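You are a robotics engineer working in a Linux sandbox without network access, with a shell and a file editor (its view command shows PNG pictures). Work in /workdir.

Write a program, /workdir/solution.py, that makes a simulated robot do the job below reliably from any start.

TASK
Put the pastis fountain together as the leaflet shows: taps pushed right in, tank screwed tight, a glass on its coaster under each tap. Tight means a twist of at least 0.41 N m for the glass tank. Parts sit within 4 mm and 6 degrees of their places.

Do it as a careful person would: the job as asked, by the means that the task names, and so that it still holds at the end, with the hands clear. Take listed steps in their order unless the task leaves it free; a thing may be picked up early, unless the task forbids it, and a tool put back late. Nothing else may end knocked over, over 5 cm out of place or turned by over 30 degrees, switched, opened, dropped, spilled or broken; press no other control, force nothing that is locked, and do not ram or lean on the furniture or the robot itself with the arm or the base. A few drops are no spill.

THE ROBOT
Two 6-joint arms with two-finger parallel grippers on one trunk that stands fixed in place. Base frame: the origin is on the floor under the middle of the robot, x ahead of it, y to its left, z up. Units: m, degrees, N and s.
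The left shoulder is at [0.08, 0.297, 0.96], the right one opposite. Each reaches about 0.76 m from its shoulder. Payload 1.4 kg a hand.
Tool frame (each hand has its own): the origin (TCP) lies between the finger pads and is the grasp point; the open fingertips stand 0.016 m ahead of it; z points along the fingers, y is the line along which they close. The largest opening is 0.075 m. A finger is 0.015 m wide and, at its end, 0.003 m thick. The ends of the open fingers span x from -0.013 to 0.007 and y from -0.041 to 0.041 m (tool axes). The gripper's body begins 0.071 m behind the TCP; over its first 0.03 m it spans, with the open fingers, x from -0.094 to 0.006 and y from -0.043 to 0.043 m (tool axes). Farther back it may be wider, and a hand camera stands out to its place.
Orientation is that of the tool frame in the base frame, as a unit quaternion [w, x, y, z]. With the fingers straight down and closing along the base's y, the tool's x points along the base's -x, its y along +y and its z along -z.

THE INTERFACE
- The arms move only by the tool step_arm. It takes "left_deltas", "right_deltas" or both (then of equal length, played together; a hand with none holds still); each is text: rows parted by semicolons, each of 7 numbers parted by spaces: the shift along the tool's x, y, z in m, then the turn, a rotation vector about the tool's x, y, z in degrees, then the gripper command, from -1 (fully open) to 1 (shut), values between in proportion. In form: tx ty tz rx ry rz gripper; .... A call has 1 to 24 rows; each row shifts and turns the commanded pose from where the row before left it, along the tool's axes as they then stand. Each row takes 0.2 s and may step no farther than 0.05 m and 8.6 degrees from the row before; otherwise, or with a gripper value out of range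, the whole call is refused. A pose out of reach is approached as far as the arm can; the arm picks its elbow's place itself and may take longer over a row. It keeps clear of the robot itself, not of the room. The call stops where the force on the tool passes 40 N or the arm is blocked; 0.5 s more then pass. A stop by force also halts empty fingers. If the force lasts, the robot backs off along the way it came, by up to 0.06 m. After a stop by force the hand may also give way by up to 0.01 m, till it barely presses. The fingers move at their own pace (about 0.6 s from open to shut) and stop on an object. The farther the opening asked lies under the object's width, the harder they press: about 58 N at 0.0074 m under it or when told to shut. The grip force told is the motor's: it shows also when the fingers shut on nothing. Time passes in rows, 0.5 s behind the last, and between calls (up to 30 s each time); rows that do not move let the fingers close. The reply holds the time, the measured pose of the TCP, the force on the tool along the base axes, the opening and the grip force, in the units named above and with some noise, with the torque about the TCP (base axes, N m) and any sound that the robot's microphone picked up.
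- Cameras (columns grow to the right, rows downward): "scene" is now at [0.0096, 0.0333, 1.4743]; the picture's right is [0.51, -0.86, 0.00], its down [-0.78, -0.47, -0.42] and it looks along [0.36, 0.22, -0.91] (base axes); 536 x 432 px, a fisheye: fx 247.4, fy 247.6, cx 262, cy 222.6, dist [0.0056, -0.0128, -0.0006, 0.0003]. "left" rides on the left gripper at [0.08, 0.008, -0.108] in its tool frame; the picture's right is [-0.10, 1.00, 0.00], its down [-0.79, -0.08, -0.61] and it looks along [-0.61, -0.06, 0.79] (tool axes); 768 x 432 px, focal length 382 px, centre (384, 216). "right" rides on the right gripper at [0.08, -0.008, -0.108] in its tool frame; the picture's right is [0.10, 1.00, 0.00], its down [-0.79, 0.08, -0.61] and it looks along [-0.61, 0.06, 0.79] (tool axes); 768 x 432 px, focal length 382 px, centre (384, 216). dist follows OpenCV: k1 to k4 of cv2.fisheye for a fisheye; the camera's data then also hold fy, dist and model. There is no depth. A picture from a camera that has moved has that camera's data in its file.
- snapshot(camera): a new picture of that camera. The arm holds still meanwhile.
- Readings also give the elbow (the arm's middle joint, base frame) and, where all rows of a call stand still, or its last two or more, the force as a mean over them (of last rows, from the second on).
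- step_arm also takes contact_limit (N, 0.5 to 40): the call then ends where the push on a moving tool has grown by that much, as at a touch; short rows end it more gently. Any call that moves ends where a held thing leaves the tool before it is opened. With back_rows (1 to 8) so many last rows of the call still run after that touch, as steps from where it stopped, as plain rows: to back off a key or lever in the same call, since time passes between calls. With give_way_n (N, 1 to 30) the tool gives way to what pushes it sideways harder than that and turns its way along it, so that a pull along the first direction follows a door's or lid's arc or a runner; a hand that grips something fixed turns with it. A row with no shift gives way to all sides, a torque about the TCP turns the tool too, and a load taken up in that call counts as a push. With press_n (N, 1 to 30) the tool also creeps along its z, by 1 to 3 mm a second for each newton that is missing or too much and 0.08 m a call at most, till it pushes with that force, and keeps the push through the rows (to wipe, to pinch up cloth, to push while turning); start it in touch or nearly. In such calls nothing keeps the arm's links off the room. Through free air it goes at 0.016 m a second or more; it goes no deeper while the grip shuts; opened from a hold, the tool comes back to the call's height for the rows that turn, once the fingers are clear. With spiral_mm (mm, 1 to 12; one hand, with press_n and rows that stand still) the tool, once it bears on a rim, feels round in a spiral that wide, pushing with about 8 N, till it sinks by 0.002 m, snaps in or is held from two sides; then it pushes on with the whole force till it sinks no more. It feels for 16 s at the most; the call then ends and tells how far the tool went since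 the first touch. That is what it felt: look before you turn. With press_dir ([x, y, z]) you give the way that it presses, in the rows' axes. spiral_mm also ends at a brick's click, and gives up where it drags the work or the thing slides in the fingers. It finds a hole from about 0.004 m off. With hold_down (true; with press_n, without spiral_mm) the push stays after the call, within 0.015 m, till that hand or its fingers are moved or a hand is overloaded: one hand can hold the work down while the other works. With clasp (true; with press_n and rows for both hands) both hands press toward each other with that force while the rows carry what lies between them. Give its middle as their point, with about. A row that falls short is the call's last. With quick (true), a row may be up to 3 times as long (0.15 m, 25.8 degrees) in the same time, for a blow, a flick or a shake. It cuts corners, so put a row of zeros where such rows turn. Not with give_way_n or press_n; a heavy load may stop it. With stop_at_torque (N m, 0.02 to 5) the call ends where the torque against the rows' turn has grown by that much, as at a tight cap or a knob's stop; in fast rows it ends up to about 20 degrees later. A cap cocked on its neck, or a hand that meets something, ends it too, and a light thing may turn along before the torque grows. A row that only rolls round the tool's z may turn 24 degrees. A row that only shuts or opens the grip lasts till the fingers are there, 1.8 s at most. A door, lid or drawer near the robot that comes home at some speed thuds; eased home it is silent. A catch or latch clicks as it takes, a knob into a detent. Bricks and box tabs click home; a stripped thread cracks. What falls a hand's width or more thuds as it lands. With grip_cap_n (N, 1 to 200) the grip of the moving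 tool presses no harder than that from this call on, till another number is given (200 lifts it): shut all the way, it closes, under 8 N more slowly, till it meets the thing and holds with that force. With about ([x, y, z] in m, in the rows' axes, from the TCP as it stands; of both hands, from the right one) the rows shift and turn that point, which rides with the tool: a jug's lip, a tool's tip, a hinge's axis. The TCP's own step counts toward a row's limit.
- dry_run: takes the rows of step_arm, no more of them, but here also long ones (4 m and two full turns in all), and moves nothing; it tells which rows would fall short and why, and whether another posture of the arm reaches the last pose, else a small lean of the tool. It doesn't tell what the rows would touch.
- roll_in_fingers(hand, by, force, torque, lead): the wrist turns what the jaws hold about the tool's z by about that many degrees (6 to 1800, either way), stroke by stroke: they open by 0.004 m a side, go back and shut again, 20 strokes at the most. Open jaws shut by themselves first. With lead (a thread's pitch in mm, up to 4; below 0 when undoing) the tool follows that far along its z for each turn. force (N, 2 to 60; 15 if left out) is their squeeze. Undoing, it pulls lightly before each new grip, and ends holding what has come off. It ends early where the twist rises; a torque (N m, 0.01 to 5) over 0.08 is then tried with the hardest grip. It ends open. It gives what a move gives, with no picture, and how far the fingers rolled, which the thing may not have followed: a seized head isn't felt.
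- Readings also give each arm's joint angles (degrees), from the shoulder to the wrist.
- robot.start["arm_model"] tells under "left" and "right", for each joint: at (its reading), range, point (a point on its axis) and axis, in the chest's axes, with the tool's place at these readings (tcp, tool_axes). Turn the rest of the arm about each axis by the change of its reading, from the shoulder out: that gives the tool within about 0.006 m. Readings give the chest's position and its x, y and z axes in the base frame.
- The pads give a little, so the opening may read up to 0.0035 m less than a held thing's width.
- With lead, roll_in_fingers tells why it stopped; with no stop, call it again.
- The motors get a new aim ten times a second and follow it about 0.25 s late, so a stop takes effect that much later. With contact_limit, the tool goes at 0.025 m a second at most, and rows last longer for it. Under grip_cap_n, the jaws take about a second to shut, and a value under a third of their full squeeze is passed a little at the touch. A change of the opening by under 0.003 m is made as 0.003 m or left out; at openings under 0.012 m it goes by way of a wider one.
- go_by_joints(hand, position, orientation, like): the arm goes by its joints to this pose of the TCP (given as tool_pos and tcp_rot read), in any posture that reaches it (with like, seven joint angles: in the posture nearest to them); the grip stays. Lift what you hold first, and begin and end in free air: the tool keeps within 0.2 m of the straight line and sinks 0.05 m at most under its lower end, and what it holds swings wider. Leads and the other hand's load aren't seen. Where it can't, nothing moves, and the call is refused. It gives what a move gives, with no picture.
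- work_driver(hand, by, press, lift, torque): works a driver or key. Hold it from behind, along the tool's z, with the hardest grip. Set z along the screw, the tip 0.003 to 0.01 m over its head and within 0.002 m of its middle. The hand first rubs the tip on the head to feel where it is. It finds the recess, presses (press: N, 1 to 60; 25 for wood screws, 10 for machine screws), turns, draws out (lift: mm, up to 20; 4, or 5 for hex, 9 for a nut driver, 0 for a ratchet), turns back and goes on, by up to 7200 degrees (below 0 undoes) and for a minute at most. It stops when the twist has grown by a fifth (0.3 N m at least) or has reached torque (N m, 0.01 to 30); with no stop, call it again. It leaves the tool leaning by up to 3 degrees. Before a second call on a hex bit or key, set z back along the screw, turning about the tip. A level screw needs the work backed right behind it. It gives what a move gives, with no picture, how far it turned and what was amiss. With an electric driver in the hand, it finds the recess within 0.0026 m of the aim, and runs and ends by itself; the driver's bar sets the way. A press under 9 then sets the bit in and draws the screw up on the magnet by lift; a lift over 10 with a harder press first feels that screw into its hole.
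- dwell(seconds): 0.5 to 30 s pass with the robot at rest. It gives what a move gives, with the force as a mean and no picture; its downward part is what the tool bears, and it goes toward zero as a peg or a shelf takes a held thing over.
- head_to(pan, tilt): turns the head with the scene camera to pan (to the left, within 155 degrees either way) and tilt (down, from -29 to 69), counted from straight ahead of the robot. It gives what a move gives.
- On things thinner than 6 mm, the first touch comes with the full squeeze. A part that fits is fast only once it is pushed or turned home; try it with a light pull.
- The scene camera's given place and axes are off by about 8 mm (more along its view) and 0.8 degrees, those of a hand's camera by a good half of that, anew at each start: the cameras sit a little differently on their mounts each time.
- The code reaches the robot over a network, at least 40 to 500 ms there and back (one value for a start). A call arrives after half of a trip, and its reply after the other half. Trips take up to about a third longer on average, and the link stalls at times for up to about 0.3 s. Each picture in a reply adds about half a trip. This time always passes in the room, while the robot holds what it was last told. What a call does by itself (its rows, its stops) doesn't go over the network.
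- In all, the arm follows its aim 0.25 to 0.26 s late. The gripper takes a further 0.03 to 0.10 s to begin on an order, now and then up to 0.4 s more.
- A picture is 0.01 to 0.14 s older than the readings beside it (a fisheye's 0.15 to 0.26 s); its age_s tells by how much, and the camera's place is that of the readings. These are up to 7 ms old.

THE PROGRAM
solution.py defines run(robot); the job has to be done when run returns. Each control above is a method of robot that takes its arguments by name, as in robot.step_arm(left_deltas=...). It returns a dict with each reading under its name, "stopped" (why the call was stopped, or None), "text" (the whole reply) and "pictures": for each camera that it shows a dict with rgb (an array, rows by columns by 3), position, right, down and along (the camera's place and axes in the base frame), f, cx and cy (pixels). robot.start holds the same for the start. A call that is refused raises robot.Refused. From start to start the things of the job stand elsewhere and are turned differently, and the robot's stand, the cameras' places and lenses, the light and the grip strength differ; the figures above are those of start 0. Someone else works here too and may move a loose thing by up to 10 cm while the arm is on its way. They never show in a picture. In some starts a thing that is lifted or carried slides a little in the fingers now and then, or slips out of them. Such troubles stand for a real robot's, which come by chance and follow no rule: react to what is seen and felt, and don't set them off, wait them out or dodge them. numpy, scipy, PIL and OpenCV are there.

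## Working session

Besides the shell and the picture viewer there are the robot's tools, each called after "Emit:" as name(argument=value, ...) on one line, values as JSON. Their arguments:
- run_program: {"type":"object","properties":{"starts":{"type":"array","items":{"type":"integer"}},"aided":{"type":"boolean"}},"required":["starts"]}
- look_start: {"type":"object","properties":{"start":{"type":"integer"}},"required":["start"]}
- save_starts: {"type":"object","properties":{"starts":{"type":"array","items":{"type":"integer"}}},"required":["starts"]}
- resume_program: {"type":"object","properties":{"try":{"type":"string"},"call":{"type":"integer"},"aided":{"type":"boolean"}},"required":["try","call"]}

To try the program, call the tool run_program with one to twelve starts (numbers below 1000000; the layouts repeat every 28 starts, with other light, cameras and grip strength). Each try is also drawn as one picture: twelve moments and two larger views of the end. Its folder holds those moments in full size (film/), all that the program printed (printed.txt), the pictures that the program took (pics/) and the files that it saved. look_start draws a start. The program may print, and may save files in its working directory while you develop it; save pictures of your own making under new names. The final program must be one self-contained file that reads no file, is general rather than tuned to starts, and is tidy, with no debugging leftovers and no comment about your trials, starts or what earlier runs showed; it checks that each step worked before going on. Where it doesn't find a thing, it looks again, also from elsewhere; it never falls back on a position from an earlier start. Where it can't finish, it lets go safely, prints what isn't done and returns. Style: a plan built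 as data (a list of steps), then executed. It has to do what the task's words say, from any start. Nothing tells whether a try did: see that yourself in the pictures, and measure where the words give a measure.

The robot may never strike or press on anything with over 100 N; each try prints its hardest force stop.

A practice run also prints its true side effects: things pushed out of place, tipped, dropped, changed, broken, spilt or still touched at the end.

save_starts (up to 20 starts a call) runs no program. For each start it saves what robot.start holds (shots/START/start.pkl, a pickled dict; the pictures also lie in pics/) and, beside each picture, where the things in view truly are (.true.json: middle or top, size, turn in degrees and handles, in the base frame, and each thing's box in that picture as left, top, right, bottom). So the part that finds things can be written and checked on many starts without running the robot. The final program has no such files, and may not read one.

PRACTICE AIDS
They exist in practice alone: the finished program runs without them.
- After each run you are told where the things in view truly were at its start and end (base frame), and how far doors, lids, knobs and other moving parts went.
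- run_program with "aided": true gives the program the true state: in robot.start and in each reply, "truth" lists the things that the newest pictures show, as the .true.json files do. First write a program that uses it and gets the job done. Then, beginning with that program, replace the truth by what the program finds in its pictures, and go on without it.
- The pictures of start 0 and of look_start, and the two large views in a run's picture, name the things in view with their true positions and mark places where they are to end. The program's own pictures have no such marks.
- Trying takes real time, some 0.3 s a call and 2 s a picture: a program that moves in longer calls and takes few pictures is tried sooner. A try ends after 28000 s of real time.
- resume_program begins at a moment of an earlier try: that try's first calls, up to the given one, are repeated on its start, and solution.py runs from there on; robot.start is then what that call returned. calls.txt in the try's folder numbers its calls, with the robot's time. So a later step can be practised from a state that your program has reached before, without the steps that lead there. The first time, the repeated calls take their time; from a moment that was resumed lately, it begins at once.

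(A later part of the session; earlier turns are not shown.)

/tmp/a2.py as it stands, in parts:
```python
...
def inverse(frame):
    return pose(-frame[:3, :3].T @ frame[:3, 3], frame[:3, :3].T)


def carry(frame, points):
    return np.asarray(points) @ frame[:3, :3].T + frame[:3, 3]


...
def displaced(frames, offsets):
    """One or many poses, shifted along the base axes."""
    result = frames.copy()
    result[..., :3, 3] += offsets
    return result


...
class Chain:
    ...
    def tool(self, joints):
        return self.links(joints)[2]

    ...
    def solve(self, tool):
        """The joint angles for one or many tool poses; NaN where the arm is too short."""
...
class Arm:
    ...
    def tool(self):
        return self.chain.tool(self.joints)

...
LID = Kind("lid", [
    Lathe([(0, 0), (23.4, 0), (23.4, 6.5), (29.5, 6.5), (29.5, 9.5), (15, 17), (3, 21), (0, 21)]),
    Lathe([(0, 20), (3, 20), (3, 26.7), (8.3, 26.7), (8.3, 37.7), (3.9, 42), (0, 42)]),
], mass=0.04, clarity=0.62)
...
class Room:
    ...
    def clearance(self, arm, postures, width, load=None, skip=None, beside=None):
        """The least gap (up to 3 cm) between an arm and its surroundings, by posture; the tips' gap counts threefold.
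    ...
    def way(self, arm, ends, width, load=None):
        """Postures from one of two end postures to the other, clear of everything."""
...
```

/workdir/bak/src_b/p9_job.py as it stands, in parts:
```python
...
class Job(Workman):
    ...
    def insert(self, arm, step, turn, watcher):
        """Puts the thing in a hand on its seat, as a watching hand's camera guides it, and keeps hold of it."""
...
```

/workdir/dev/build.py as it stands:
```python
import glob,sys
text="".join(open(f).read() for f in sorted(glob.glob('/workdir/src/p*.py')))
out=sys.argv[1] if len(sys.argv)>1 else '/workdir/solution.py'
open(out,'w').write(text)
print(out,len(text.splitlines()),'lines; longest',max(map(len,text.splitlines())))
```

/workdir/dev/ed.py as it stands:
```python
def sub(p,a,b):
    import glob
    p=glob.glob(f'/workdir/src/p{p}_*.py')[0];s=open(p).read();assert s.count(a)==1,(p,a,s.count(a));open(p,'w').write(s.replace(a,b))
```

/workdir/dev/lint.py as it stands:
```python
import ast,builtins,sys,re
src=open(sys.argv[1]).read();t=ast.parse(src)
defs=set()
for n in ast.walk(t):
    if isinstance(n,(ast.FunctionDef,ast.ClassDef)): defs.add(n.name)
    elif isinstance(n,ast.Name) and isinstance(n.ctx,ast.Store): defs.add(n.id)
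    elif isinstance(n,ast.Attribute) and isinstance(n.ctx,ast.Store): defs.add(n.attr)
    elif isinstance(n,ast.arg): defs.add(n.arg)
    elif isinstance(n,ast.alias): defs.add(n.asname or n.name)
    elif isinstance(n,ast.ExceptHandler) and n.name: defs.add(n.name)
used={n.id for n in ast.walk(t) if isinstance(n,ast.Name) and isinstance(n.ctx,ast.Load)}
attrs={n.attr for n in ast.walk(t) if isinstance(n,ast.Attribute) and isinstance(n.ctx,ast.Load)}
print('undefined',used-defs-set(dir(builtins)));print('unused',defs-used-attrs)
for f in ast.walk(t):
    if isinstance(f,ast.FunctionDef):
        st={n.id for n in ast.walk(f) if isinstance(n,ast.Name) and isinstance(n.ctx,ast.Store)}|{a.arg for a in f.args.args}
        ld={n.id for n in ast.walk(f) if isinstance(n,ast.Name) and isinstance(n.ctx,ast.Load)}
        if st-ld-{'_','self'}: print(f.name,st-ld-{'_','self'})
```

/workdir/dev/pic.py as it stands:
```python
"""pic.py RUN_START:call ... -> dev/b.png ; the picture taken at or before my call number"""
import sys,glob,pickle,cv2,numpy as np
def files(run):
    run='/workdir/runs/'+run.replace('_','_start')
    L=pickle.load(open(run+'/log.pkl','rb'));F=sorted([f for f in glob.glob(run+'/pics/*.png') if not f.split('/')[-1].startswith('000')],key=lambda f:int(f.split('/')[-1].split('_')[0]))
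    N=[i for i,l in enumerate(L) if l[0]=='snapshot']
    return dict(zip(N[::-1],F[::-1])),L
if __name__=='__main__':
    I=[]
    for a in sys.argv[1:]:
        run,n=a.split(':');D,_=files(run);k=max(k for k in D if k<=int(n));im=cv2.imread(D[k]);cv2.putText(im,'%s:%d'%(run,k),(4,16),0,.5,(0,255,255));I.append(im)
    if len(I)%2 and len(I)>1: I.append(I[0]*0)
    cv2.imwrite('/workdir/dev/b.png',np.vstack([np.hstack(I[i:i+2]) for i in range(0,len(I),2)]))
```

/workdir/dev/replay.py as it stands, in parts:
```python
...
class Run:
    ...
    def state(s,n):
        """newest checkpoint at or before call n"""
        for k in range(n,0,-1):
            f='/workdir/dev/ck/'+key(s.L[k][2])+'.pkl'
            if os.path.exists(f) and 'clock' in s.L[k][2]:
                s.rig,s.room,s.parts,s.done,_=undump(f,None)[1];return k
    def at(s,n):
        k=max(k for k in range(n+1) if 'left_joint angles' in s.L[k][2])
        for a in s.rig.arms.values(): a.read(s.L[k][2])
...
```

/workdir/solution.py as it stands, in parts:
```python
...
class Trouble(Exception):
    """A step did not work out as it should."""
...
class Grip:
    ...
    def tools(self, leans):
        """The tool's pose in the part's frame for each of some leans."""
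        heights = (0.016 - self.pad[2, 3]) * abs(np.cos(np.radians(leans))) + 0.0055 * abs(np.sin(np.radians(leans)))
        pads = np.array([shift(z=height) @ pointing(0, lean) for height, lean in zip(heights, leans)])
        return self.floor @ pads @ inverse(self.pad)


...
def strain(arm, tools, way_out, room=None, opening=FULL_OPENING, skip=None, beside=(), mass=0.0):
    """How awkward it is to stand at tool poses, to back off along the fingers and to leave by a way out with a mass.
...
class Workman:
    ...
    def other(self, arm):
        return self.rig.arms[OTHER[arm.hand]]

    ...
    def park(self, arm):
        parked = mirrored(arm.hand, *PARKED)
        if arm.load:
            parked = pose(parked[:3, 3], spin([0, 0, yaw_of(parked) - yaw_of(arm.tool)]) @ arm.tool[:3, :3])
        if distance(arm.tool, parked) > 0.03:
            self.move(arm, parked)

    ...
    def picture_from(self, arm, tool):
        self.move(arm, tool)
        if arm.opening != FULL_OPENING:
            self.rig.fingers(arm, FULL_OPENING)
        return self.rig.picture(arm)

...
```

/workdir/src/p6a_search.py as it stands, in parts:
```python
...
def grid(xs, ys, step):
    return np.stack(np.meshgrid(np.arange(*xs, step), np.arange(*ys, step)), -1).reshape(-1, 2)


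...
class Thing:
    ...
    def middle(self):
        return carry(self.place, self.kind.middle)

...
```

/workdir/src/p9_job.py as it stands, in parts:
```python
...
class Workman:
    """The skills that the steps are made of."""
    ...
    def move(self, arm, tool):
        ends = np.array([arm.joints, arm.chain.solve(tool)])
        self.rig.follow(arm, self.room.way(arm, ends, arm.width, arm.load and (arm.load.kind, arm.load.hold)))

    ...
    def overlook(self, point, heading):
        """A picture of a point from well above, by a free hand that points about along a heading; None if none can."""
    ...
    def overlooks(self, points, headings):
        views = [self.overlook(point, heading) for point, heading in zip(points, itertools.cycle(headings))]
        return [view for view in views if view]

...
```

```bash
cd /workdir && sed -n 1,156p src/p9_job.py; sed -n 655,800p src/p9_job.py
```

```text
# ---------------------------------------------------------------- looking and handling

DOUBT = np.array([0.003, 0.003, 0.0018, 0.7, 0.7, 2])  # of the place of a thing that stands: m and degrees


class Workman:
    """The skills that the steps are made of."""

    def __init__(self, robot):
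        self.rig = Rig(robot)
        self.room = Room(self.rig.arms)
        self.lost = []  # things that have to be looked for

    # moving about

    def other(self, arm):
        return self.rig.arms[OTHER[arm.hand]]

    def move(self, arm, tool):
        ends = np.array([arm.joints, arm.chain.solve(tool)])
        self.rig.follow(arm, self.room.way(arm, ends, arm.width, arm.load and (arm.load.kind, arm.load.hold)))

    def park(self, arm):
        parked = mirrored(arm.hand, *PARKED)
        if arm.load:
            parked = pose(parked[:3, 3], spin([0, 0, yaw_of(parked) - yaw_of(arm.tool)]) @ arm.tool[:3, :3])
        if distance(arm.tool, parked) > 0.03:
            self.move(arm, parked)

    # looking

    def survey(self, kinds, change):
        """Looks over the table with both hands from changed outlooks, calibrates the arms and finds the parts."""
        views = []
        for arm in self.rig.arms.values():
            self.rig.line(self.other(arm), mirrored(OTHER[arm.hand], *PARKED), 0.03)
            for outlook in SURVEY:
                self.rig.line(arm, mirrored(arm.hand, *np.add(outlook, change)), 0.03)
                views.append(self.rig.picture(arm))
        self.rig.line(arm, mirrored(arm.hand, *PARKED), 0.03)
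        calibrate(views, {hand: fit_mount([view for view in views if view.arm.hand == hand]) for hand in HANDS})
        self.room.board, things = find_parts(kinds, views)
        self.room.things = things + [Thing(kind, self.room.board @ place) for kind, place in FITTINGS]

    def screens(self, *things):
        return [solid for other in self.room.things if other not in things and other.kind.mass
                and np.linalg.norm(other.middle - things[0].middle) < 0.2 for solid in other.solids]

    def refit(self, things, views, doubt=DOUBT, axes=np.eye(3), least=0.6, far=True):
        """Corrects the places of things that stand still, as one body.

        doubt is given along and about some axes, and least is the share of its usual clarity that the fit must have.
        If far, an unsure fit is tried again from farther off.
        """
        first, level = things[0], np.eye(4)
        if tilt_of(inverse(self.room.board) @ first.place) < 4:
            lean = spin(np.degrees(np.cross(first.place[:3, 2], self.room.board[:3, 2])))
            level = pose(first.middle, lean) @ pose(-first.middle)
        else:
            doubt = np.maximum(doubt, [0, 0, 0, 3, 3, 0])
        solids, screens = [solid for thing in things for solid in thing.solids], self.screens(*things)

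        def fit_from(offset, widen, reach):
            return refine(solids, displaced(level, offset), views, doubt * widen, reach,
                          pose(first.middle + offset, axes), screens)

        fit = fit_from(np.zeros(3), 1, 16)
        if far and fit.sureness < 0.8 * first.clarity:
            others = [fit_from(offset, 1, 8) for offset in likely_shifts(solids, first.middle, views[-1], screens)]
            other = max(fit_from(np.zeros(3), 2.5, 40), *others, key=lambda own: own.sureness)
            if other.sureness > max(fit.sureness + 0.08, 0.6 * first.clarity):
                fit = other
        if fit.support < least * first.clarity:
            raise Missing(first)
        for thing in things:
            thing.place = fit.place @ thing.place

    def refit_load(self, arm, view):
        """Corrects the pose of the thing in a hand, which may have slid; returns False if other things hide it."""
        thing = arm.load
        screens, points = self.screens(thing), thing.outline(view.eye)
        if view.sees(points, screens).sum() < 0.8 * view.sees(points).sum():
            return False
        doubt = np.array([0.002, 0.0005, 0.002, 1.5, 4, 2] if view.arm is arm else [0.002, 0.002, 0.002, 2, 3, 2])
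        pad = arm.tool @ thing.grip.pad
        close, wide = (refine(thing.shape, thing.place, [view], doubt * widen, 14 * widen, pad, screens)
                       for widen in (1, 3))
        fit = wide if wide.support > close.support + 0.04 else close
        if fit.support < 0.45 * thing.clarity:
            raise Trouble(f"the {thing.kind.name} does not show in the hand")
        thing.place, thing.hold = fit.place, inverse(arm.tool) @ fit.place
        return True

    def posts(self, arm, things, way, beside):
        """Tool poses that show things from the side of a way, their costs and their lines of sight.

        They keep clear of some postures of the other arm.
        """
        middle, view, screens = things[0].middle, copy.copy(arm.view), self.screens(*things)
        for screen in screens:
            screen.clear = False  # what lies behind glass shows poorly
        choices = itertools.product(range(-30, 151, 15), (0.08, 0.11, 0.14, 0.18), (15, 30, 45, 60))
        tools = np.array([pose(middle) @ turn_z(SIDE[arm.hand] * -heading) @ shift(-back, 0, 0.035) @ pointing(0, lean)
                          for heading, back, lean in choices])
        sights = middle - (tools @ arm.mount)[:, :3, 3]
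        costs = strain(arm, tools, 0, self.room, beside=beside)
        costs += 20 * np.linalg.norm(sights, axis=1) + 4 * abs(unit(sights) @ way)
        for index in np.flatnonzero(np.isfinite(costs)):
            view.camera, view.width = tools[index] @ arm.mount, FULL_OPENING
            costs[index] += sum(6 * (1 - view.sees(thing.outline(view.eye), screens).mean()) for thing in things)
        return tools, costs, unit(sights)

    def watch(self, things, way, beside=()):
        """Pictures of things from the side of a way, by a free hand that stays where it took the last one.

        Given the postures that the other arm will work in, a first picture from elsewhere tells the distance.
        """
        choices = [(arm, *self.posts(arm, things, way, beside)) for arm in self.rig.arms.values() if arm.load is None]
        arm, tools, costs, sights = min(choices, key=lambda own: own[2].min())
        if not np.isfinite(costs.min()):
            raise Trouble(f"the {things[0].kind.name} cannot be seen from the side")
        chosen = [np.argmin(costs)]
        if len(beside):
            costs = self.posts(arm, things, way, beside[:1])[1] + np.where(sights @ sights[chosen[0]] < 0.6, 0, np.inf)
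            chosen = [np.argmin(costs)] * bool(np.isfinite(costs.min())) + chosen
        else:
            self.park(self.other(arm))
        return [self.picture_from(arm, tools[index]) for index in chosen]

    def picture_from(self, arm, tool):
        self.move(arm, tool)
        if arm.opening != FULL_OPENING:
            self.rig.fingers(arm, FULL_OPENING)
        return self.rig.picture(arm)

    def overlook(self, point, heading):
        """A picture of a point from well above, by a free hand that points about along a heading; None if none can."""
        choices = np.array(list(itertools.product(range(-60, 61, 20), (-10, 5, 20, 35), (0.2, 0.26, 0.32))))
        tools = np.array([pose(point) @ pointing(heading + turn, lean) @ shift(0.44 * back + 0.03, 0, -back)
                          for turn, lean, back in choices])
        own = abs(choices[:, 0]) / 20 + 20 * choices[:, 2] + np.where(tools[:, 2, 3] < BOARD_HEIGHT + 0.175, np.inf, 0)
        arms = [arm for arm in self.rig.arms.values() if arm.load is None]
        costs = np.array([own + strain(arm, tools, 0, self.room) for arm in arms])
        if not np.isfinite(costs).any():
            return None
        arm, tool = arms[costs.min(1).argmin()], tools[costs.min(0).argmin()]
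        self.park(self.other(arm))
        return self.picture_from(arm, tool)

    def overlooks(self, points, headings):
        views = [self.overlook(point, heading) for point, heading in zip(points, itertools.cycle(headings))]
        return [view for view in views if view]

    def find(self, thing):
        self.release(arm, screwing.grip)
        self.verify(step, arm)
        if not tight:
            raise Trouble(f"the {step.kind.name} does not get tight")

    # running the plan

    def look_over(self):
        """Surveys the table, and again from other outlooks while something is not found."""
        for change in SURVEY_CHANGES[:-1]:
            with contextlib.suppress(Trouble):
                return self.survey([step.kind for step in self.plan], change)
        return self.survey([step.kind for step in self.plan], SURVEY_CHANGES[-1])

    def riders(self, thing):
        """The steps that have put parts on a thing, or on those parts."""
        found = []
        for step in self.done:
            if step.base and self.parts[step.base] in [thing, *(self.parts[own] for own in found)]:
                found.append(step)
        return found

    def regain(self, thing):
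        """Finds a lost thing. If it moved, the parts on it are lost too; if it fell hard, it may have hit others."""
        before, riders = thing.place, self.riders(thing)
        self.lost += [self.parts[step] for step in riders if self.parts[step] not in self.lost]
        self.find(thing)
        if thing.kind.period:
            thing.place = min(thing.place @ thing.kind.turns, key=lambda own: angle_between(own, before))
        self.lost.remove(thing)
        stayed = distance(thing.place, before) < 0.008
        if stayed and thing in map(self.parts.get, self.done[1:]):
            thing.place = before
        for step in riders:
            self.parts[step].place = self.seat(step)
            if stayed:
                self.lost.remove(self.parts[step])
        if thing.kind is FOOT and not riders:
            self.done = []
        elif not stayed and thing.kind.mass >= GLASS.mass and before[2, 3] > self.room.board[2, 3] + 0.01:
            self.doubtful = [step for step in self.done[1:] if not self.riders(self.parts[step])]

    def review(self, step):
        """Sees from the side how a done step's part sits now."""
        views = self.watch([self.parts[step], self.parts[step.base]], self.way_out(step))
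        self.sight(step, views)
        self.refit([self.parts[step]], views, least=0.48)

    def recover(self):
        """Gets empty hands clear, finds what is lost and takes back the steps that no longer hold."""
        for arm in self.rig.arms.values():
            if arm.load is None and arm.opening == 0:
                self.rig.fingers(arm, min(arm.width + 0.02, FULL_OPENING))
                with contextlib.suppress(Trouble):
                    self.rig.line(arm, arm.tool @ shift(z=-STAND_OFF))
        while self.lost or self.doubtful:
            if self.lost:
                self.regain(self.lost[0])
            elif (step := self.doubtful.pop()) in self.done:
                self.review(step)
            self.done = [step for step in self.done
                         if not step.base or (self.at_seat(step) and self.offset(step)[2] < 10)]

    def perform(self, step):
        self.recover()
        if step is not self.next_step():
            return
        places = {self.parts[own]: self.parts[own].place for own in self.done}
        try:
            step.action(self, step)
        except Missing as missing:
            if missing.thing in places:  # the last sightings of it may have been false
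                self.carry_along(step, (places[missing.thing] - missing.thing.place)[:3, 3])
            raise
        self.done.append(step)

    def next_step(self):
        return next((step for step in self.plan if step not in self.done), None)

    def work(self):
        self.look_over()
        while step := self.next_step():
            try:
                self.perform(step)
            except (Trouble, ValueError) as trouble:
                self.setbacks[step] += 1
                if self.setbacks[step] == TRIES:
                    raise Trouble(trouble) from trouble
                if isinstance(trouble, Missing) and trouble.thing not in self.lost:
                    self.lost.append(trouble.thing)
                elif len(step.marks) > 1 and self.setbacks[step] == 2:
                    self.doubtful.append(step.base)

    def leave(self):
        """Puts down whatever is held and draws the hands back."""
        for arm in self.rig.arms.values():
            for put_down in (self.set_aside, self.set_aside, self.let_down, self.let_down):
                with contextlib.suppress(Trouble, ValueError):
                    if arm.load:
                        put_down(arm)
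                    self.park(arm)

    def run(self):
        try:
            self.work()
        except Trouble as trouble:
            print(f"Stopped because {trouble}.")
            print("Not done:", ", ".join(step.name for step in self.plan if step not in self.done))
        else:
            print("The fountain is assembled.")
        if self.room.board is not None:
            self.leave()


def leaflet():
    """The steps of the leaflet, in its order."""
    foot = Step("foot", Job.stand, FOOT)
    coasters = [Step(f"{name} coaster", Job.fit, COASTER, foot, shift(x, 0, FOOT_TOP), depth=0.001, slack=0.002)
                for name, x in (("first", 0.072), ("second", -0.072))]
    glasses = [Step(f"{name} glass", Job.fit, GLASS, coaster, shift(z=0.004), depth=0.01, slack=0.0018, landmark=foot)
               for name, coaster in zip(("first", "second"), coasters)]
    block = Step("tap block", Job.fit, BLOCK, foot, shift(z=0.122), depth=0.017, force=3)
    taps = [Step(f"{name} tap", Job.plug, TAP, block, turn_z(yaw) @ shift(0.028, 0, 0.012), depth=0.017, force=8,
                 out=(1, 0, 0), proud=0.0016) for name, yaw in (("first", 0), ("second", 180))]
    seal = Step("seal", Job.fit, SEAL, block, shift(z=0.027), depth=0.013)
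    tank = Step("tank", Job.screw, TANK, block, shift(z=0.0314), depth=0.003, slack=0.004, thread=0.0075, sweep=75)
    sieve = Step("sieve", Job.fit, SIEVE, tank, shift(z=0.071), depth=0.029, snug=True)
    lid = Step("lid", Job.fit, LID, sieve, shift(z=0.0365), depth=0.0065, landmark=tank)
    return [foot, *coasters, *glasses, block, *taps, seal, tank, sieve, lid]


def run(robot):
    Job(robot, leaflet()).run()
```

```bash
cd /workdir && sed -n '/    def way(/,/^    def [a-z_]*(self.*XXXX/p' src/p7_room.py | head -90; ls runs/043_start296; sed -n 520,550p runs/043_start296/calls.txt | cut -c1-200
```

```text
    def way(self, arm, ends, width, load=None):
        """Postures from one of two end postures to the other, clear of everything."""
        room = np.minimum(self.clearance(arm, ends, width, load) - 0.002, 0.012)
        random, tools = np.random.default_rng(0), arm.chain.tool(ends)
        routes = [ends]
        for index in range(400):
            height = random.uniform(0.01, min(0.04 + index / 500, 0.3))
            aside = random.normal(size=2) * min(index / 2000, 0.08)
            turn = nudge(np.r_[0, 0, 0, random.normal(size=3) * min(index / 10, 15)])
            shares = [(0.5,), (0.1, 0.9), (0, 0.7), (0.3, 1)][index % 4]
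            vias = [shift(*aside, max(height + tools[:, 2, 3].min() - own[2, 3], 0)) @ own @ turn
                    for own in (blend(*tools, share) for share in shares)]
            bent = ends[0] + np.outer(shares, ends[1] - ends[0])
            bent += random.normal(size=bent.shape) * (5 + index / 30)
            routes += [np.vstack([ends[:1], own, ends[1:]]) for own in (arm.chain.solve(np.array(vias)), bent)]
        routes = [route for route in routes if leeway(route[1:-1]).min(initial=9) > 2]
        routes.sort(key=lambda own: strides(arm, own).sum() + (swing_of(arm, own, load[1]) if load else 0))
        for route in routes:
            postures = spread_over(arm, route, np.linspace(0, 1, int(strides(arm, route).sum() * 4) + 3))
            travelled = np.linspace(0, strides(arm, route).sum(), len(postures)) * 0.003
            needed = np.minimum(np.minimum(room[0] + travelled, room[1] + travelled[::-1]), 0.012)
            if all((self.clearance(arm, postures[part], width, load) >= needed[part]).all()
                   for part in (slice(3, None, 6), slice(None))):
                return spread_over(arm, route, eased(int(strides(arm, route).sum() + 2.5)))
        raise Trouble(f"there is no clear way for the {arm.hand} arm")


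def strides(arm, route):
    """The length of each leg of a route, in rows of a brisk move."""
    shifts = np.linalg.norm(np.diff(arm.chain.tool(route)[:, :3, 3], axis=0), axis=1)
    return np.maximum(shifts / 0.028, np.linalg.norm(np.diff(route, axis=0), axis=1) / 7.5) + 1e-6


def swing_of(arm, route, hold):
    """A cost for how far a route lifts a load over the lower of its ends, and how far it tips it."""
    places = arm.chain.tool(route) @ hold
    rise = places[:, 2, 3].max() - places[[0, -1], 2, 3].min()
    return 60 * rise + max(map(tilt_of, places)) / 8


def spread_over(arm, route, shares):
    marks = np.r_[0, np.cumsum(strides(arm, route))]
    return np.array([np.interp(shares * marks[-1], marks, column) for column in route.T]).T
calls.txt
film
film.png
fit
log.pkl
log.txt
pics
printed.txt
solution.py
survey.pkl
520 791.0 s step_arm
521 791.9 s step_arm
522 793.9 s step_arm
523 795.5 s step_arm
524 795.7 s snapshot
525 800.9 s step_arm
526 802.0 s step_arm
527 803.4 s step_arm
528 806.4 s step_arm
529 807.9 s step_arm
530 808.1 s snapshot
531 811.7 s step_arm
532 812.0 s snapshot
533 815.3 s step_arm
534 815.5 s snapshot
535 820.0 s step_arm
536 823.9 s step_arm
537 824.2 s snapshot
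538 828.3 s step_arm
539 835.1 s step_arm
540 835.3 s snapshot
541 838.9 s step_arm
542 839.1 s snapshot
543 842.5 s step_arm
544 842.8 s snapshot
545 846.8 s step_arm
546 850.8 s step_arm
547 851.0 s snapshot
548 855.1 s step_arm
549 862.0 s step_arm
550 862.2 s snapshot
```

```bash
cd /workdir && cat dev/replay.py | head -70; cat dev/stub.py | head -30; grep -n "class Trouble" -A22 src/p*.py | head -50; ls dev/edits | tail -5
```

```text
"""Offline access to a logged run: state at a checkpoint, and views at later calls."""
from x1 import *
import pic,cv2,re
class Run:
    def __init__(s,name):
        s.name=name;s.F,s.L=pic.files(name);s.text=open('/workdir/runs/'+name.replace('_','_start')+'/log.txt').read()
    def state(s,n):
        """newest checkpoint at or before call n"""
        for k in range(n,0,-1):
            f='/workdir/dev/ck/'+key(s.L[k][2])+'.pkl'
            if os.path.exists(f) and 'clock' in s.L[k][2]:
                s.rig,s.room,s.parts,s.done,_=undump(f,None)[1];return k
    def at(s,n):
        k=max(k for k in range(n+1) if 'left_joint angles' in s.L[k][2])
        for a in s.rig.arms.values(): a.read(s.L[k][2])
    def view(s,n):
        s.at(n);h=s.L[n][1]['camera'];return View(s.rig.arms[h],{**s.L[n][2]['pictures'][h],'rgb':cv2.imread(s.F[n])[...,::-1]})
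    def truth(s,n,kind): return [t for t in s.L[n][2].get('truth') or [] if NAMES.get(t['name']) is kind]
import sys;sys.path.insert(0,'/workdir/dev')
import live
def run(robot): live.go(robot, keep=True)
src/p1_base.py:20:class Trouble(Exception):
src/p1_base.py-21-    """A step did not work out as it should."""
src/p1_base.py-22-
src/p1_base.py-23-
src/p1_base.py-24-class Stopped(Trouble):
src/p1_base.py-25-    """A move was cut short by what it met."""
src/p1_base.py-26-
src/p1_base.py-27-
src/p1_base.py-28-class Missing(Trouble):
src/p1_base.py-29-    """A thing is not where it was taken to be, or may not be, and has to be looked for."""
src/p1_base.py-30-
src/p1_base.py-31-    def __init__(self, thing, how="is not where it was"):
src/p1_base.py-32-        super().__init__(f"the {thing.kind.name} {how}")
src/p1_base.py-33-        self.thing = thing
src/p1_base.py-34-
src/p1_base.py-35-
src/p1_base.py-36-# ---------------------------------------------------------------- poses (4 x 4 matrices, metres and degrees)
src/p1_base.py-37-
src/p1_base.py-38-def pose(position=(0, 0, 0), rotation=None):
src/p1_base.py-39-    result = np.eye(4)
src/p1_base.py-40-    result[:3, 3] = position
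src/p1_base.py-41-    if rotation is not None:
src/p1_base.py-42-        result[:3, :3] = rotation
e1.py
e2.py
e3.py
e_043.py
```

```bash
cd /workdir && cat dev/x1.py | head -40; sed -n 1,200p dev/live.py | head -90; grep -n "" runs/043_start296/log.txt | sed -n '/ 525 /,$p' | cut -c1-200 | head -70
```

```text
from harness import *
globals().update({k:v for k,v in sol.__dict__.items() if not k.startswith('__')})
NAMES={'fountain foot':FOOT,'blue coaster':COASTER,'pastis glass':GLASS,'tap block':BLOCK,'little tap':TAP,'rubber seal':SEAL,'ice sieve':SIEVE,'fountain lid':LID,'glass tank':TANK,'yellow parts board':BOARD}
WANTED=[FOOT,COASTER,COASTER,GLASS,GLASS,BLOCK,TAP,TAP,SEAL,TANK,SIEVE,LID]
def from_truth(t):
    k=NAMES[t['name']]
    if k is BOARD: return shift(*t['centre'][:2],.742)@turn_z(t['yaw']+90)
    return shift(*t['centre'])@turn_z(t['yaw'])@shift(*-k.middle)
def setup(r):
    st=restore(r)
    if st: return st
    rig=Rig(r);views=[];T={}
    rig.line(rig.arms['right'],mirrored('right',*PARKED),.03)
    for h,a in rig.arms.items():
        for s in SURVEY:
            rig.line(a,mirrored(h,*s),.03);views.append(rig.picture(a));views[-1].index=r.n
            for t in [t for t in r.truth or [] if t['name'] in NAMES]: T[(t['name'],tuple(t['centre']))]=t
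        rig.line(a,mirrored(h,*PARKED),.03)
    places=calibrate(views,{h:fit_mount([v for v in views if v.arm.hand==h]) for h in HANDS})
    dump((views,list(T.values()),places),'survey.pkl')
    room=Room(rig.arms)
    for t in T.values():
        k=NAMES[t['name']];th=Thing(k,from_truth(t),bool(k.stand));U=sorted([v for v in views if v.sees(np.array([t['centre']]))[0]],key=lambda v:np.linalg.norm(v.eye-t['centre']))[:8]
        f=refine(th.shape,th.place,U if k is not BOARD else views[::2],[.004]*3+[1+t['tilt']/2]*2+[1],14 if t['tilt'] else 10,wobble=.5);print(k.name,len(U),'%.2f'%f.support,(f.place-th.place)[:3,3]*1000,'tilt %.1f'%tilt_of(f.place));th.place=f.place
        if k is BOARD: room.board=th
        else: room.things.append(th)
    checkpoint(r,(rig,room),'survey');return rig,room
def helpers(rig,room):
    def go(a,M,skip=()):
        s=rig.follow(a,room.way(a,a.chain.solve(M),skip))
        if s: print('STOP',s)
    def err(a,M): return np.r_[(a.tool-M)[:3,3]*1000,spin_of(a.tool@inverse(M))]
    def show(a,tag,M=None): print(rig.robot.n,tag,'p',a.tool[:3,3]*1000 if M is None else err(a,M),'lag',a.lag,'F',a.force,'T',a.torque,'w %.1f %.0fN'%(a.width*1000,a.squeeze),rig.reply.get('stopped') or '',rig.reply.get('sound') or '')
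    def get(k,i=0): return sorted([t for t in room.things if t.kind is k],key=lambda t:t.place[0,3])[i]
    def tru(k):
        for t in rig.robot.truth or []:
            if NAMES.get(t['name']) is k: print('   truth',k.name,t['centre'],t['yaw'],t['tilt'])
    return go,err,show,get,tru
def wrapped(f):
    def run(robot):
"""Runs src on the robot with logging, overlays and checkpoints."""
from x1 import *
import cv2,contextlib
_src=open('/workdir/dev/env.py').read();exec(_src[_src.index('def truth'):])
S=types.SimpleNamespace(r=None,log=None,job=None,t0=time.time(),true={},busy=False,tw=[])
def log(*a): print(S.r.n if S.r else '',*a,file=S.log,flush=True)
def fmt(x,n=1): return '['+' '.join('%.*f'%(n,v) for v in x)+']'
def wrapm(cls,name):
    def deco(f):
        old=getattr(cls,name);setattr(cls,name,lambda s,*a,**k:f(old,s,*a,**k))
    return deco
_refine=sol.refine
def refine_(solids,guess,views,spread,reach=8,pivot=None,screens=(),*a,**k):
    f=_refine(solids,guess,views,spread,reach,pivot,screens,*a,**k);S.fit=f
    if S.busy and not(S.busy[:4]!='find' and (reach>20 or reach==8 and S.busy[:5]=="refit") and f.support<=S.last+.04):
        S.last=f.support
        p=(guess if pivot is None else pivot)[:3,3];D=f.place@inverse(guess)
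        log('  ',S.busy,'%.2f n%d'%(f.support,f.points),fmt((carry(D,p)-p)*1000),fmt(spin_of(D)),'sd',fmt(np.sqrt(np.diag(f.covariance))*[1e3,1e3,1e3,1,1,1]))
        try: os.makedirs('fit',exist_ok=True);cv2.imwrite('fit/%03d_%s.jpg'%(S.r.n,S.busy.replace(' ','_')),draw(views[-1],solids,f.place,size=330,screens=screens))
        except Exception as e: log('draw',e)
    return f
sol.refine=refine_
@wrapm(Job,'refit')
def _(old,s,t,*a,**k):
    S.busy='refit '+t[-1].kind.name
    try: return old(s,t,*a,**k)
    finally: S.busy=False
@wrapm(Job,'refit_load')
def _(old,s,arm,*a,**k):
    S.busy='held '+arm.load.kind.name
    try: return old(s,arm,*a,**k)
    finally: S.busy=False
@wrapm(Job,'offset')
def _(old,s,step):
    o=old(s,step)
    if o[1]<.03 and step is s.next_step(): log('   offset out %.1f aside %.1f turn %.1f'%(o[0]*1000,o[1]*1000,o[2]),true_offset(s,step))
    return o
def true_of(t):
    T=[x for x in S.r.truth or [] if NAMES.get(x['name']) is t.kind]
    if T:
        x=min(T,key=lambda x:np.linalg.norm(x['centre']-t.middle))
        if np.linalg.norm(x['centre']-t.middle)<.03: return x
def true_offset(s,step):
    a,b=true_of(s.parts[step]),true_of(s.parts[step.base])
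    if not(a and b): return ''
    P=s.parts[step.base].place;P=turn_z(b['yaw']+180*round((yaw_of(P)-b['yaw'])/180))
    want=carry(P@step.seat,step.kind.middle)-carry(P,step.base.kind.middle)
    return 'true '+fmt((np.array(a['centre'])-b['centre']-want)*1000)+' tilt %s/%s'%(a['tilt'],b['tilt'])
@wrapm(Rig,'call')
def _(old,s,name,**k):
    r=old(s,name,**k)
    if r.get('stopped') or r.get('sound'): log('  !!',r.get('stopped'),r.get('sound'))
    if name=='snapshot':
        for x in r.get('truth') or []:
            if x['name'] in NAMES:
                L=S.true.setdefault(x['name'],[]);c=np.array(x['centre'])
                if not any(np.linalg.norm(c-o)<.008 for o in L):
                    L.append(c)
                    if S.job.room.board is not None and not any(t.kind is NAMES[x['name']] and np.linalg.norm(t.middle-c)<.012 for t in S.job.room.things) and x['name']!='yellow parts board': log('  ?? truth',x['name'],x['centre'],x['yaw'],x['tilt'])
    return r
@wrapm(Rig,'fingers')
def _(old,s,arm,opening,*a):
    old(s,arm,opening,*a)
    if opening==0 and not getattr(S,'quiet',0): log('   shut w %.1f %.0fN'%(arm.width*1000,s.reply[arm.hand+'_finger_force']))
@wrapm(Rig,'settle')
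def _(old,s,arm,goal,free,point=(0,0,0),**k):
    n=S.r.n;old(s,arm,goal,free,point,**k);log('   settle %d'%(S.r.n-n),fmt((carry(arm.tool,point)-carry(goal,point))*1000),fmt(spin_of(arm.tool@inverse(goal))))
@wrapm(Arm,'twist')
def _(old,s,*a):
    t=old(s,*a);S.tw.append(-t);return t
@wrapm(Screwing,'tighten')
def _(old,s,*a):
    S.quiet=1
    try: return old(s,*a)
    finally: S.quiet=0;log('   twist',len(S.tw),' '.join('%.0f'%(100*t) for t in S.tw));S.tw=[]
@wrapm(Threading,'is_home')
def _(old,s,*a):
    o=old(s,*a);log('  NOTE thread',o);return o
@wrapm(Job,'take')
def _(old,s,h,w):
    log('  take',h.thing.kind.name,h.arm.hand,'grip',(GRIPS[h.thing.kind]+SIDE_GRIPS[TAP]).index(h.grip),'lean %.0f'%np.degrees(np.arctan2(-h.tool[2,0],-h.tool[2,2])),fmt(h.thing.middle,3),'tilt %.0f'%tilt_of(h.thing.place));return old(s,h,w)
@wrapm(Insertion,'stray')
def _(old,s):
    v=old(s)
    if S.r.log[-1][0]!='snapshot': log('   stray',fmt(v*1000))
    return v
@wrapm(Insertion,'approach')
def _(old,s):
    n=S.r.n;o=old(s);log('  approach',(S.r.n-n)//2,'RIM' if o is None else fmt(o*1000));return o
@wrapm(Job,'check')
```

```bash
cd /workdir && sed -n '/^512 /,$p' runs/043_start296/log.txt | cut -c1-200 | head -90
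```

```text
512 STEP lid clock 770 real 2484
512   take lid left grip 0 lean 38 [0.321 -0.229 0.764] tilt 1
517    refit lid 0.77 n230 [-1.3 -2.1 3.1] [-0.9 -0.3 0.1] sd [0.2 0.3 0.2 0.3 0.3 2.0]
521    settle 3 [1.8 1.8 -0.9] [-0.0 -0.1 0.0]
522    shut w 15.9 26N
524    held lid 0.68 n226 [0.1 0.0 0.4] [0.6 0.5 -0.0] sd [0.1 0.1 0.3 1.1 0.3 1.4]
525   !! stopped in row 14 (left hand): the held thing left the tool; the commanded pose is now the measured one None
525 TROUBLE Missing('the lid is not where it was') fit>run>move>follow>send
525 STEP lid clock 801 real 2547
527   find lid [0.389 0.003 1.035]
530   ?? truth fountain lid [-0.078, 3.319, 0.029] 59.0 93
530    find lid 0.15 n212 [-3.2 -0.8 -2.7] [-1.6 -1.3 0.1] sd [0.7 1.3 0.3 0.6 0.7 2.0]
530    find lid 0.00 n0 [-0.0 -0.0 0.0] [0.0 0.0 0.0] sd [1000.0 1000.0 1000.0 1.0 1.0 1.0]
530 draw list index out of range
532   ?? truth fountain lid [0.221, 2.91, 0.017] 162.0 127
534   ?? truth fountain lid [0.241, 2.89, 0.017] -45.0 127
537   ?? truth fountain lid [0.195, 2.887, 0.017] -139.0 127
538 TROUBLE in find Trouble('there is no clear way for the left arm')
538 TROUBLE Trouble('there is no clear way for the left arm') recover>regain>find>overlooks>overlook>picture_from>move>way
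538 STEP lid clock 828 real 2609
538   find lid [0.389 0.003 1.035]
540    find lid 0.16 n211 [-3.1 -1.7 -2.1] [-1.6 0.4 -0.1] sd [0.7 1.3 0.3 0.6 0.7 2.0]
540    find lid 0.00 n0 [-0.0 -0.0 0.0] [0.0 0.0 0.0] sd [1000.0 1000.0 1000.0 1.0 1.0 1.0]
540 draw list index out of range
548 TROUBLE in find Trouble('there is no clear way for the left arm')
548 TROUBLE Trouble('there is no clear way for the left arm') recover>regain>find>overlooks>overlook>picture_from>move>way
548 STEP lid clock 855 real 2666
548   find lid [0.389 0.003 1.035]
550    find lid 0.16 n215 [-4.3 1.5 -2.1] [-1.7 -0.5 -0.0] sd [0.7 1.3 0.3 0.7 0.7 2.0]
550    find lid 0.00 n0 [-0.0 -0.0 0.0] [0.0 0.0 0.0] sd [1000.0 1000.0 1000.0 1.0 1.0 1.0]
550 draw list index out of range
558 TROUBLE in find Trouble('there is no clear way for the left arm')
558 TROUBLE Trouble('there is no clear way for the left arm') recover>regain>find>overlooks>overlook>picture_from>move>way
558 STEP lid clock 882 real 2717
558   find lid [0.389 0.003 1.035]
560    find lid 0.15 n213 [-4.5 1.1 -2.4] [-1.4 0.6 -0.1] sd [0.7 1.4 0.3 0.6 0.7 2.0]
560    find lid 0.00 n0 [-0.0 -0.0 0.0] [0.0 0.0 0.0] sd [1000.0 1000.0 1000.0 1.0 1.0 1.0]
560 draw list index out of range
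568 TROUBLE in find Trouble('there is no clear way for the left arm')
568 TROUBLE Trouble('there is no clear way for the left arm') recover>regain>find>overlooks>overlook>picture_from>move>way
568 STEP lid clock 909 real 2775
568   find lid [0.389 0.003 1.035]
570    find lid 0.18 n209 [-3.6 1.1 3.1] [-1.6 -1.2 0.1] sd [0.6 1.1 0.2 0.7 0.6 2.0]
570    find lid 0.00 n0 [-0.0 -0.0 0.0] [0.0 0.0 0.0] sd [1000.0 1000.0 1000.0 1.0 1.0 1.0]
570 draw list index out of range
578 TROUBLE in find Trouble('there is no clear way for the left arm')
578 TROUBLE Trouble('there is no clear way for the left arm') recover>regain>find>overlooks>overlook>picture_from>move>way
```

```bash
cd /workdir && cat > dev/t_way.py <<'EOF'
from replay import *
r=Run('043_296')
k=r.state(525);print('checkpoint',k)
r.at(537)
room,rig=r.room,r.rig
w=Workman.__new__(Workman);w.rig,w.room,w.lost=rig,room,[]
lid=[t for t in room.things if t.kind is LID][0]
lid.place=displaced(lid.place,np.array([0.389,0.003,1.035])-lid.middle)
for a in rig.arms.values(): print(a.hand,a.joints.round(0),a.tool[:3,3].round(3),a.load)
board=room.board
last=carry(inverse(board),lid.middle)*[1,1,0]
around=[last + [x, y, 0] for x, y in ((-0.07, 0.07), (0.07, 0.07), (0.07, -0.07), (-0.07, -0.07))]
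everywhere = np.insert(grid((-0.08, 0.09), (-0.42, 0.43), 0.14), 2, 0, axis=1)
print(len(everywhere))
def mv(s,arm,tool):
    ends=np.array([arm.joints,arm.chain.solve(tool)]);t=time.time()
    try: p=room.way(arm,ends,arm.width);print('  move',arm.hand,ends[1].round(0),tool[:3,3].round(3),len(p),'%.1fs'%(time.time()-t));arm.joints=ends[1]
    except Trouble as e: print('  NO WAY',arm.hand,ends.round(0),tool[:3,3].round(3),room.clearance(arm,ends,arm.width,None),'%.1fs'%(time.time()-t))
Workman.move=mv
Workman.picture_from=lambda s,arm,tool:s.move(arm,tool)
Workman.park=lambda s,arm:None
for p,h in zip(carry(board,np.array(around)),itertools.cycle((-55,0,55))):
    print(p.round(3),h);w.overlook(p,h)
EOF
cd dev && timeout 280 python3 t_way.py
```

```text
checkpoint 512
left [-47.   4. 101.  70.  90.  -0.] [0.24 0.5  0.97] None
right [ 23.  22.  89.  68.  89. -29.] [ 0.38 -0.18  0.93] None
14
[0.32 0.07 0.74] -55
  move left [ 28.  -2. 117.  62.  86. -45.] [0.28 0.2  0.93] 14 0.2s
[0.46 0.07 0.74] 0
  move left [34. 10. 92. 74. 91. 16.] [0.3  0.13 0.99] 11 0.2s
[ 0.46 -0.07  0.74] 55
  move right [ 23.  22.  89.  68.  89. -29.] [ 0.38 -0.18  0.93] 2 0.2s
[ 0.32 -0.07  0.74] -55
  move left [ 49.  17.  96.  64.  88. -24.] [0.28 0.06 0.93] 12 0.8s
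```

```bash
cd /workdir && cat >> dev/t_way.py <<'EOF'
print('--- as in the run')
for n in (538,548):
    r.at(n)
    for a in rig.arms.values(): print(a.hand,a.joints.round(0),a.tool[:3,3].round(3),a.load)
    for p,h in list(zip(carry(board,np.array(around)),itertools.cycle((-55,0,55))))[3:]:
        print(p.round(3),h);w.overlook(p,h)
print([(t.kind.name,t.middle.round(3)) for t in room.things])
EOF
cd dev && timeout 280 python3 t_way.py | sed -n '/--- as/,$p'; sed -n '/def clearance/,/def way/p' ../src/p7_room.py; sed -n '/^def strain/,/^def /p' ../src/p*.py
```

```text
--- as in the run
left [-47.   4. 102.  70.  90.  -0.] [0.24 0.5  0.97] None
right [-45.   6. 100.  73.  92.   2.] [ 0.24 -0.5   0.97] None
[ 0.32 -0.07  0.74] -55
  NO WAY left [[-47.   4. 102.  70.  90.  -0.]
 [ 49.  17.  96.  64.  88. -24.]] [0.28 0.06 0.93] [-0.02  0.01] 1.5s
left [-47.   5. 101.  70.  90.  -1.] [0.24 0.5  0.97] None
right [-45.   6. 100.  72.  92.   2.] [ 0.24 -0.5   0.97] None
[ 0.32 -0.07  0.74] -55
  NO WAY left [[-47.   5. 101.  70.  90.  -1.]
 [ 49.  17.  96.  64.  88. -24.]] [0.28 0.06 0.93] [-0.02  0.01] 2.0s
[('glass', array([0.34, 0.14, 0.8 ])), ('lid', array([0.39, 0.  , 1.03])), ('foot', array([0.41, 0.12, 0.81])), ('seal', array([0.41, 0.12, 0.89])), ('block', array([0.41, 0.12, 0.88])), ('coaster', array([0.34, 0.14, 0.77])), ('coaster', array([0.48, 0.11, 0.77])), ('glass', array([0.48, 0.11, 0.8 ])), ('tank', array([0.41, 0.12, 0.94])), ('sieve', array([0.41, 0.12, 0.99])), ('tap', array([0.37, 0.13, 0.88])), ('tap', array([0.46, 0.12, 0.88])), ('holder', array([0.35, 0.54, 0.75])), ('holder', array([ 0.35, -0.1 ,  0.76])), ('holder', array([ 0.43, -0.1 ,  0.75])), ('stud', array([0.46, 0.48, 0.75]))]
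    def clearance(self, arm, postures, width, load=None, skip=None, beside=None):
        """The least gap (up to 3 cm) between an arm and its surroundings, by posture; the tips' gap counts threefold.

        skip is a thing to leave out; beside lists the postures of the other arm, if not the one that it stands in.
        """
        postures = np.atleast_2d(postures)
        result = np.full(len(postures), -1.0)
        usable = leeway(postures) > -3
        if not usable.any():
            return result
        centres, radii = arm_balls(arm, postures[usable], width, load)
        local = carry(inverse(self.board), centres)
        gaps = np.minimum(BOARD.gap(local), local[..., 2] + 0.012)
        gaps = np.minimum(gaps, np.maximum(0.21 - local[..., 0] + 0.25 * local[..., 2], local[..., 2] - 0.27))
        gaps[:, :-8] = np.minimum(gaps[:, :-8], centres[:, :-8, 0] - 0.17)
        gaps = np.minimum(gaps - radii, 0.03)
        radii = np.broadcast_to(radii, gaps.shape)
        for thing in self.things:
            if thing.hold is None and thing is not skip:
                reach = np.linalg.norm(centres - carry(thing.place, thing.kind.middle), axis=2) - radii
                near = reach < thing.kind.radius + 0.03
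                if near.any():
                    gaps[near] = np.minimum(gaps[near], gap(thing.solids, centres[near]) - radii[near])
        other = self.arms[OTHER[arm.hand]]
        for posture in [other.joints] if beside is None else beside:
            places, sizes = arm_balls(other, posture[None], other.width)
            near = np.linalg.norm(centres - places[0, :-8].mean(0), axis=2) < 0.35
            apart = np.linalg.norm(centres[near][:, None] - places[0], axis=2) - sizes
            gaps[near] = np.minimum(gaps[near], apart.min(1) - radii[near])
        tips = np.flatnonzero(hand_balls(round(width, 3))[:, 2] > -0.01)
        gaps[:, tips] *= 3
        result[usable] = gaps.min(1)
        return result

    def way(self, arm, ends, width, load=None):
def strain(arm, tools, way_out, room=None, opening=FULL_OPENING, skip=None, beside=(), mass=0.0):
    """How awkward it is to stand at tool poses, to back off along the fingers and to leave by a way out with a mass.

    Given a room, nearness to the things in it counts as well.
    """
    postures = arm.chain.solve(np.array([tools, tools @ shift(z=-STAND_OFF), displaced(tools, way_out)]))
    free = leeway(postures).min(0)
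    costs = 8 / np.maximum(free, 1) + ((postures[0, ..., 4] - 90) / 50) ** 2 + (postures[0, ..., 5] / 110) ** 2
    costs += (np.maximum(60 - postures[0, ..., 2], 0) / 20) ** 2
    costs[(free < 3) | scrapes(tools, opening, BOARD_HEIGHT - BOARD_THICKNESS * bool(room))] = np.inf
    usable = np.isfinite(costs)
    if mass > HEAVY and usable.any():
        leads = burden(arm, postures[2, usable], mass)
        costs[usable] += np.where(leads < MOST_BURDEN, (np.maximum(leads - EASY_BURDEN, 0) / 1.5) ** 2, np.inf)
        usable = np.isfinite(costs)
    if room and usable.any():
        gaps = room.clearance(arm, postures[:, usable].reshape(-1, 6), opening, None, skip, beside)
        gaps = gaps.reshape(3, -1).min(0)
        costs[usable] += np.where(gaps > 0.002, 0.008 / np.maximum(gaps, 0.002), np.inf)
    return costs


def over_sweep(costs, sweep, axis):
```

```bash
cd /workdir/dev && cat > edits/e_044.py <<'EOF'
import sys;sys.path.insert(0,'/workdir/dev')
from ed import sub
sub(1, '''class Missing(Trouble):
''', '''class Barred(Trouble):
    """A move was not begun, for want of a clear way."""


class Missing(Trouble):
''')
sub(7, '''raise Trouble(f"there is no clear way for the {arm.hand} arm")''', '''raise Barred(f"there is no clear way for the {arm.hand} arm")''')
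sub(9, '''        arms = [arm for arm in self.rig.arms.values() if arm.load is None]
        costs = np.array([own + strain(arm, tools, 0, self.room) for arm in arms])
        if not np.isfinite(costs).any():
            return None
        arm, tool = arms[costs.min(1).argmin()], tools[costs.min(0).argmin()]
        self.park(self.other(arm))
        return self.picture_from(arm, tool)
''', '''        offers = [(arm, own + strain(arm, tools, 0, self.room)) for arm in self.rig.arms.values() if arm.load is None]
        for arm, costs in sorted(offers, key=lambda offer: offer[1].min()):
            if np.isfinite(costs.min()):
                with contextlib.suppress(Barred):
                    self.park(self.other(arm))
                    return self.picture_from(arm, tools[costs.argmin()])
        return None
''')
EOF
python3 edits/e_044.py && cd /workdir && python3 dev/build.py && python3 dev/lint.py; wc -l solution.py; md5sum solution.py; diff bak/solution_i.py solution.py
```

```text
/workdir/solution.py 2459 lines; longest 120
2459 solution.py
599ba0809412d8bd72fdade4af6160d5  solution.py
27a28,31
> class Barred(Trouble):
>     """A move was not begun, for want of a clear way."""
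> 
> 
1330c1334
<         raise Trouble(f"there is no clear way for the {arm.hand} arm")
---
>         raise Barred(f"there is no clear way for the {arm.hand} arm")
1812,1818c1816,1822
<         arms = [arm for arm in self.rig.arms.values() if arm.load is None]
<         costs = np.array([own + strain(arm, tools, 0, self.room) for arm in arms])
<         if not np.isfinite(costs).any():
<             return None
<         arm, tool = arms[costs.min(1).argmin()], tools[costs.min(0).argmin()]
<         self.park(self.other(arm))
<         return self.picture_from(arm, tool)
---
>         offers = [(arm, own + strain(arm, tools, 0, self.room)) for arm in self.rig.arms.values() if arm.load is None]
>         for arm, costs in sorted(offers, key=lambda offer: offer[1].min()):
>             if np.isfinite(costs.min()):
>                 with contextlib.suppress(Barred):
>                     self.park(self.other(arm))
>                     return self.picture_from(arm, tools[costs.argmin()])
>         return NoneTraceback (most recent call last):
  File "/workdir/dev/lint.py", line 2, in <module>
    src=open(sys.argv[1]).read();t=ast.parse(src)
             ~~~~~~~~^^^
IndexError: list index out of range
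```

```bash
cd /workdir && cat > dev/t_way2.py <<'EOF'
from replay import *
r=Run('043_296')
k=r.state(525)
r.at(538)
room,rig=r.room,r.rig
w=Workman.__new__(Workman);w.rig,w.room,w.lost=rig,room,[]
lid=[t for t in room.things if t.kind is LID][0]
lid.place=displaced(lid.place,np.array([0.389,0.003,1.035])-lid.middle)
board=room.board
last=carry(inverse(board),lid.middle)*[1,1,0]
around=[last + [x, y, 0] for x, y in ((-0.07, 0.07), (0.07, 0.07), (0.07, -0.07), (-0.07, -0.07))]
everywhere = np.insert(grid((-0.08, 0.09), (-0.42, 0.43), 0.14), 2, 0, axis=1)
def mv(s,arm,tool):
    ends=np.array([arm.joints,arm.chain.solve(tool)])
    try: room.way(arm,ends,arm.width)
    except Trouble: print('   barred',arm.hand);raise
    arm.joints=ends[1];arm.tool=tool
Workman.move=mv
def pf(s,arm,tool): s.move(arm,tool);return arm.hand
Workman.picture_from=pf
print(w.overlook(carry(board,around[3]),-55))
print(w.overlooks(carry(board,everywhere),(-55,0,55)))
EOF
cd dev && timeout 280 python3 t_way2.py
```

```text
   barred left
Traceback (most recent call last):
  File "/workdir/dev/t_way2.py", line 21, in <module>
    print(w.overlook(carry(board,around[3]),-55))
          ~~~~~~~~~~^^^^^^^^^^^^^^^^^^^^^^^^^^^^
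  File "/workdir/src/p9_job.py", line 149, in overlook
    return self.picture_from(arm, tools[costs.argmin()])
           ~~~~~~~~~~~~~~~~~^^^^^^^^^^^^^^^^^^^^^^^^^^^^
  File "/workdir/dev/t_way2.py", line 19, in pf
    def pf(s,arm,tool): s.move(arm,tool);return arm.hand
                        ~~~~~~^^^^^^^^^^
  File "/workdir/dev/t_way2.py", line 17, in mv
    arm.joints=ends[1];arm.tool=tool
                       ^^^^^^^^
AttributeError: property 'tool' of 'Arm' object has no setter
```

```bash
cd /workdir/dev && sed -i 's/;arm.tool=tool//' t_way2.py && timeout 280 python3 t_way2.py; cd /workdir; python3 dev/lint.py solution.py; cp solution.py bak/solution_j.py; cp -r src bak/src_j
```

```text
   barred left
right
['right', 'right', 'right', 'right', 'right', 'right', 'left', 'left', 'left', 'left', 'left', 'left', 'left']
undefined set()
unused {'_'}
```

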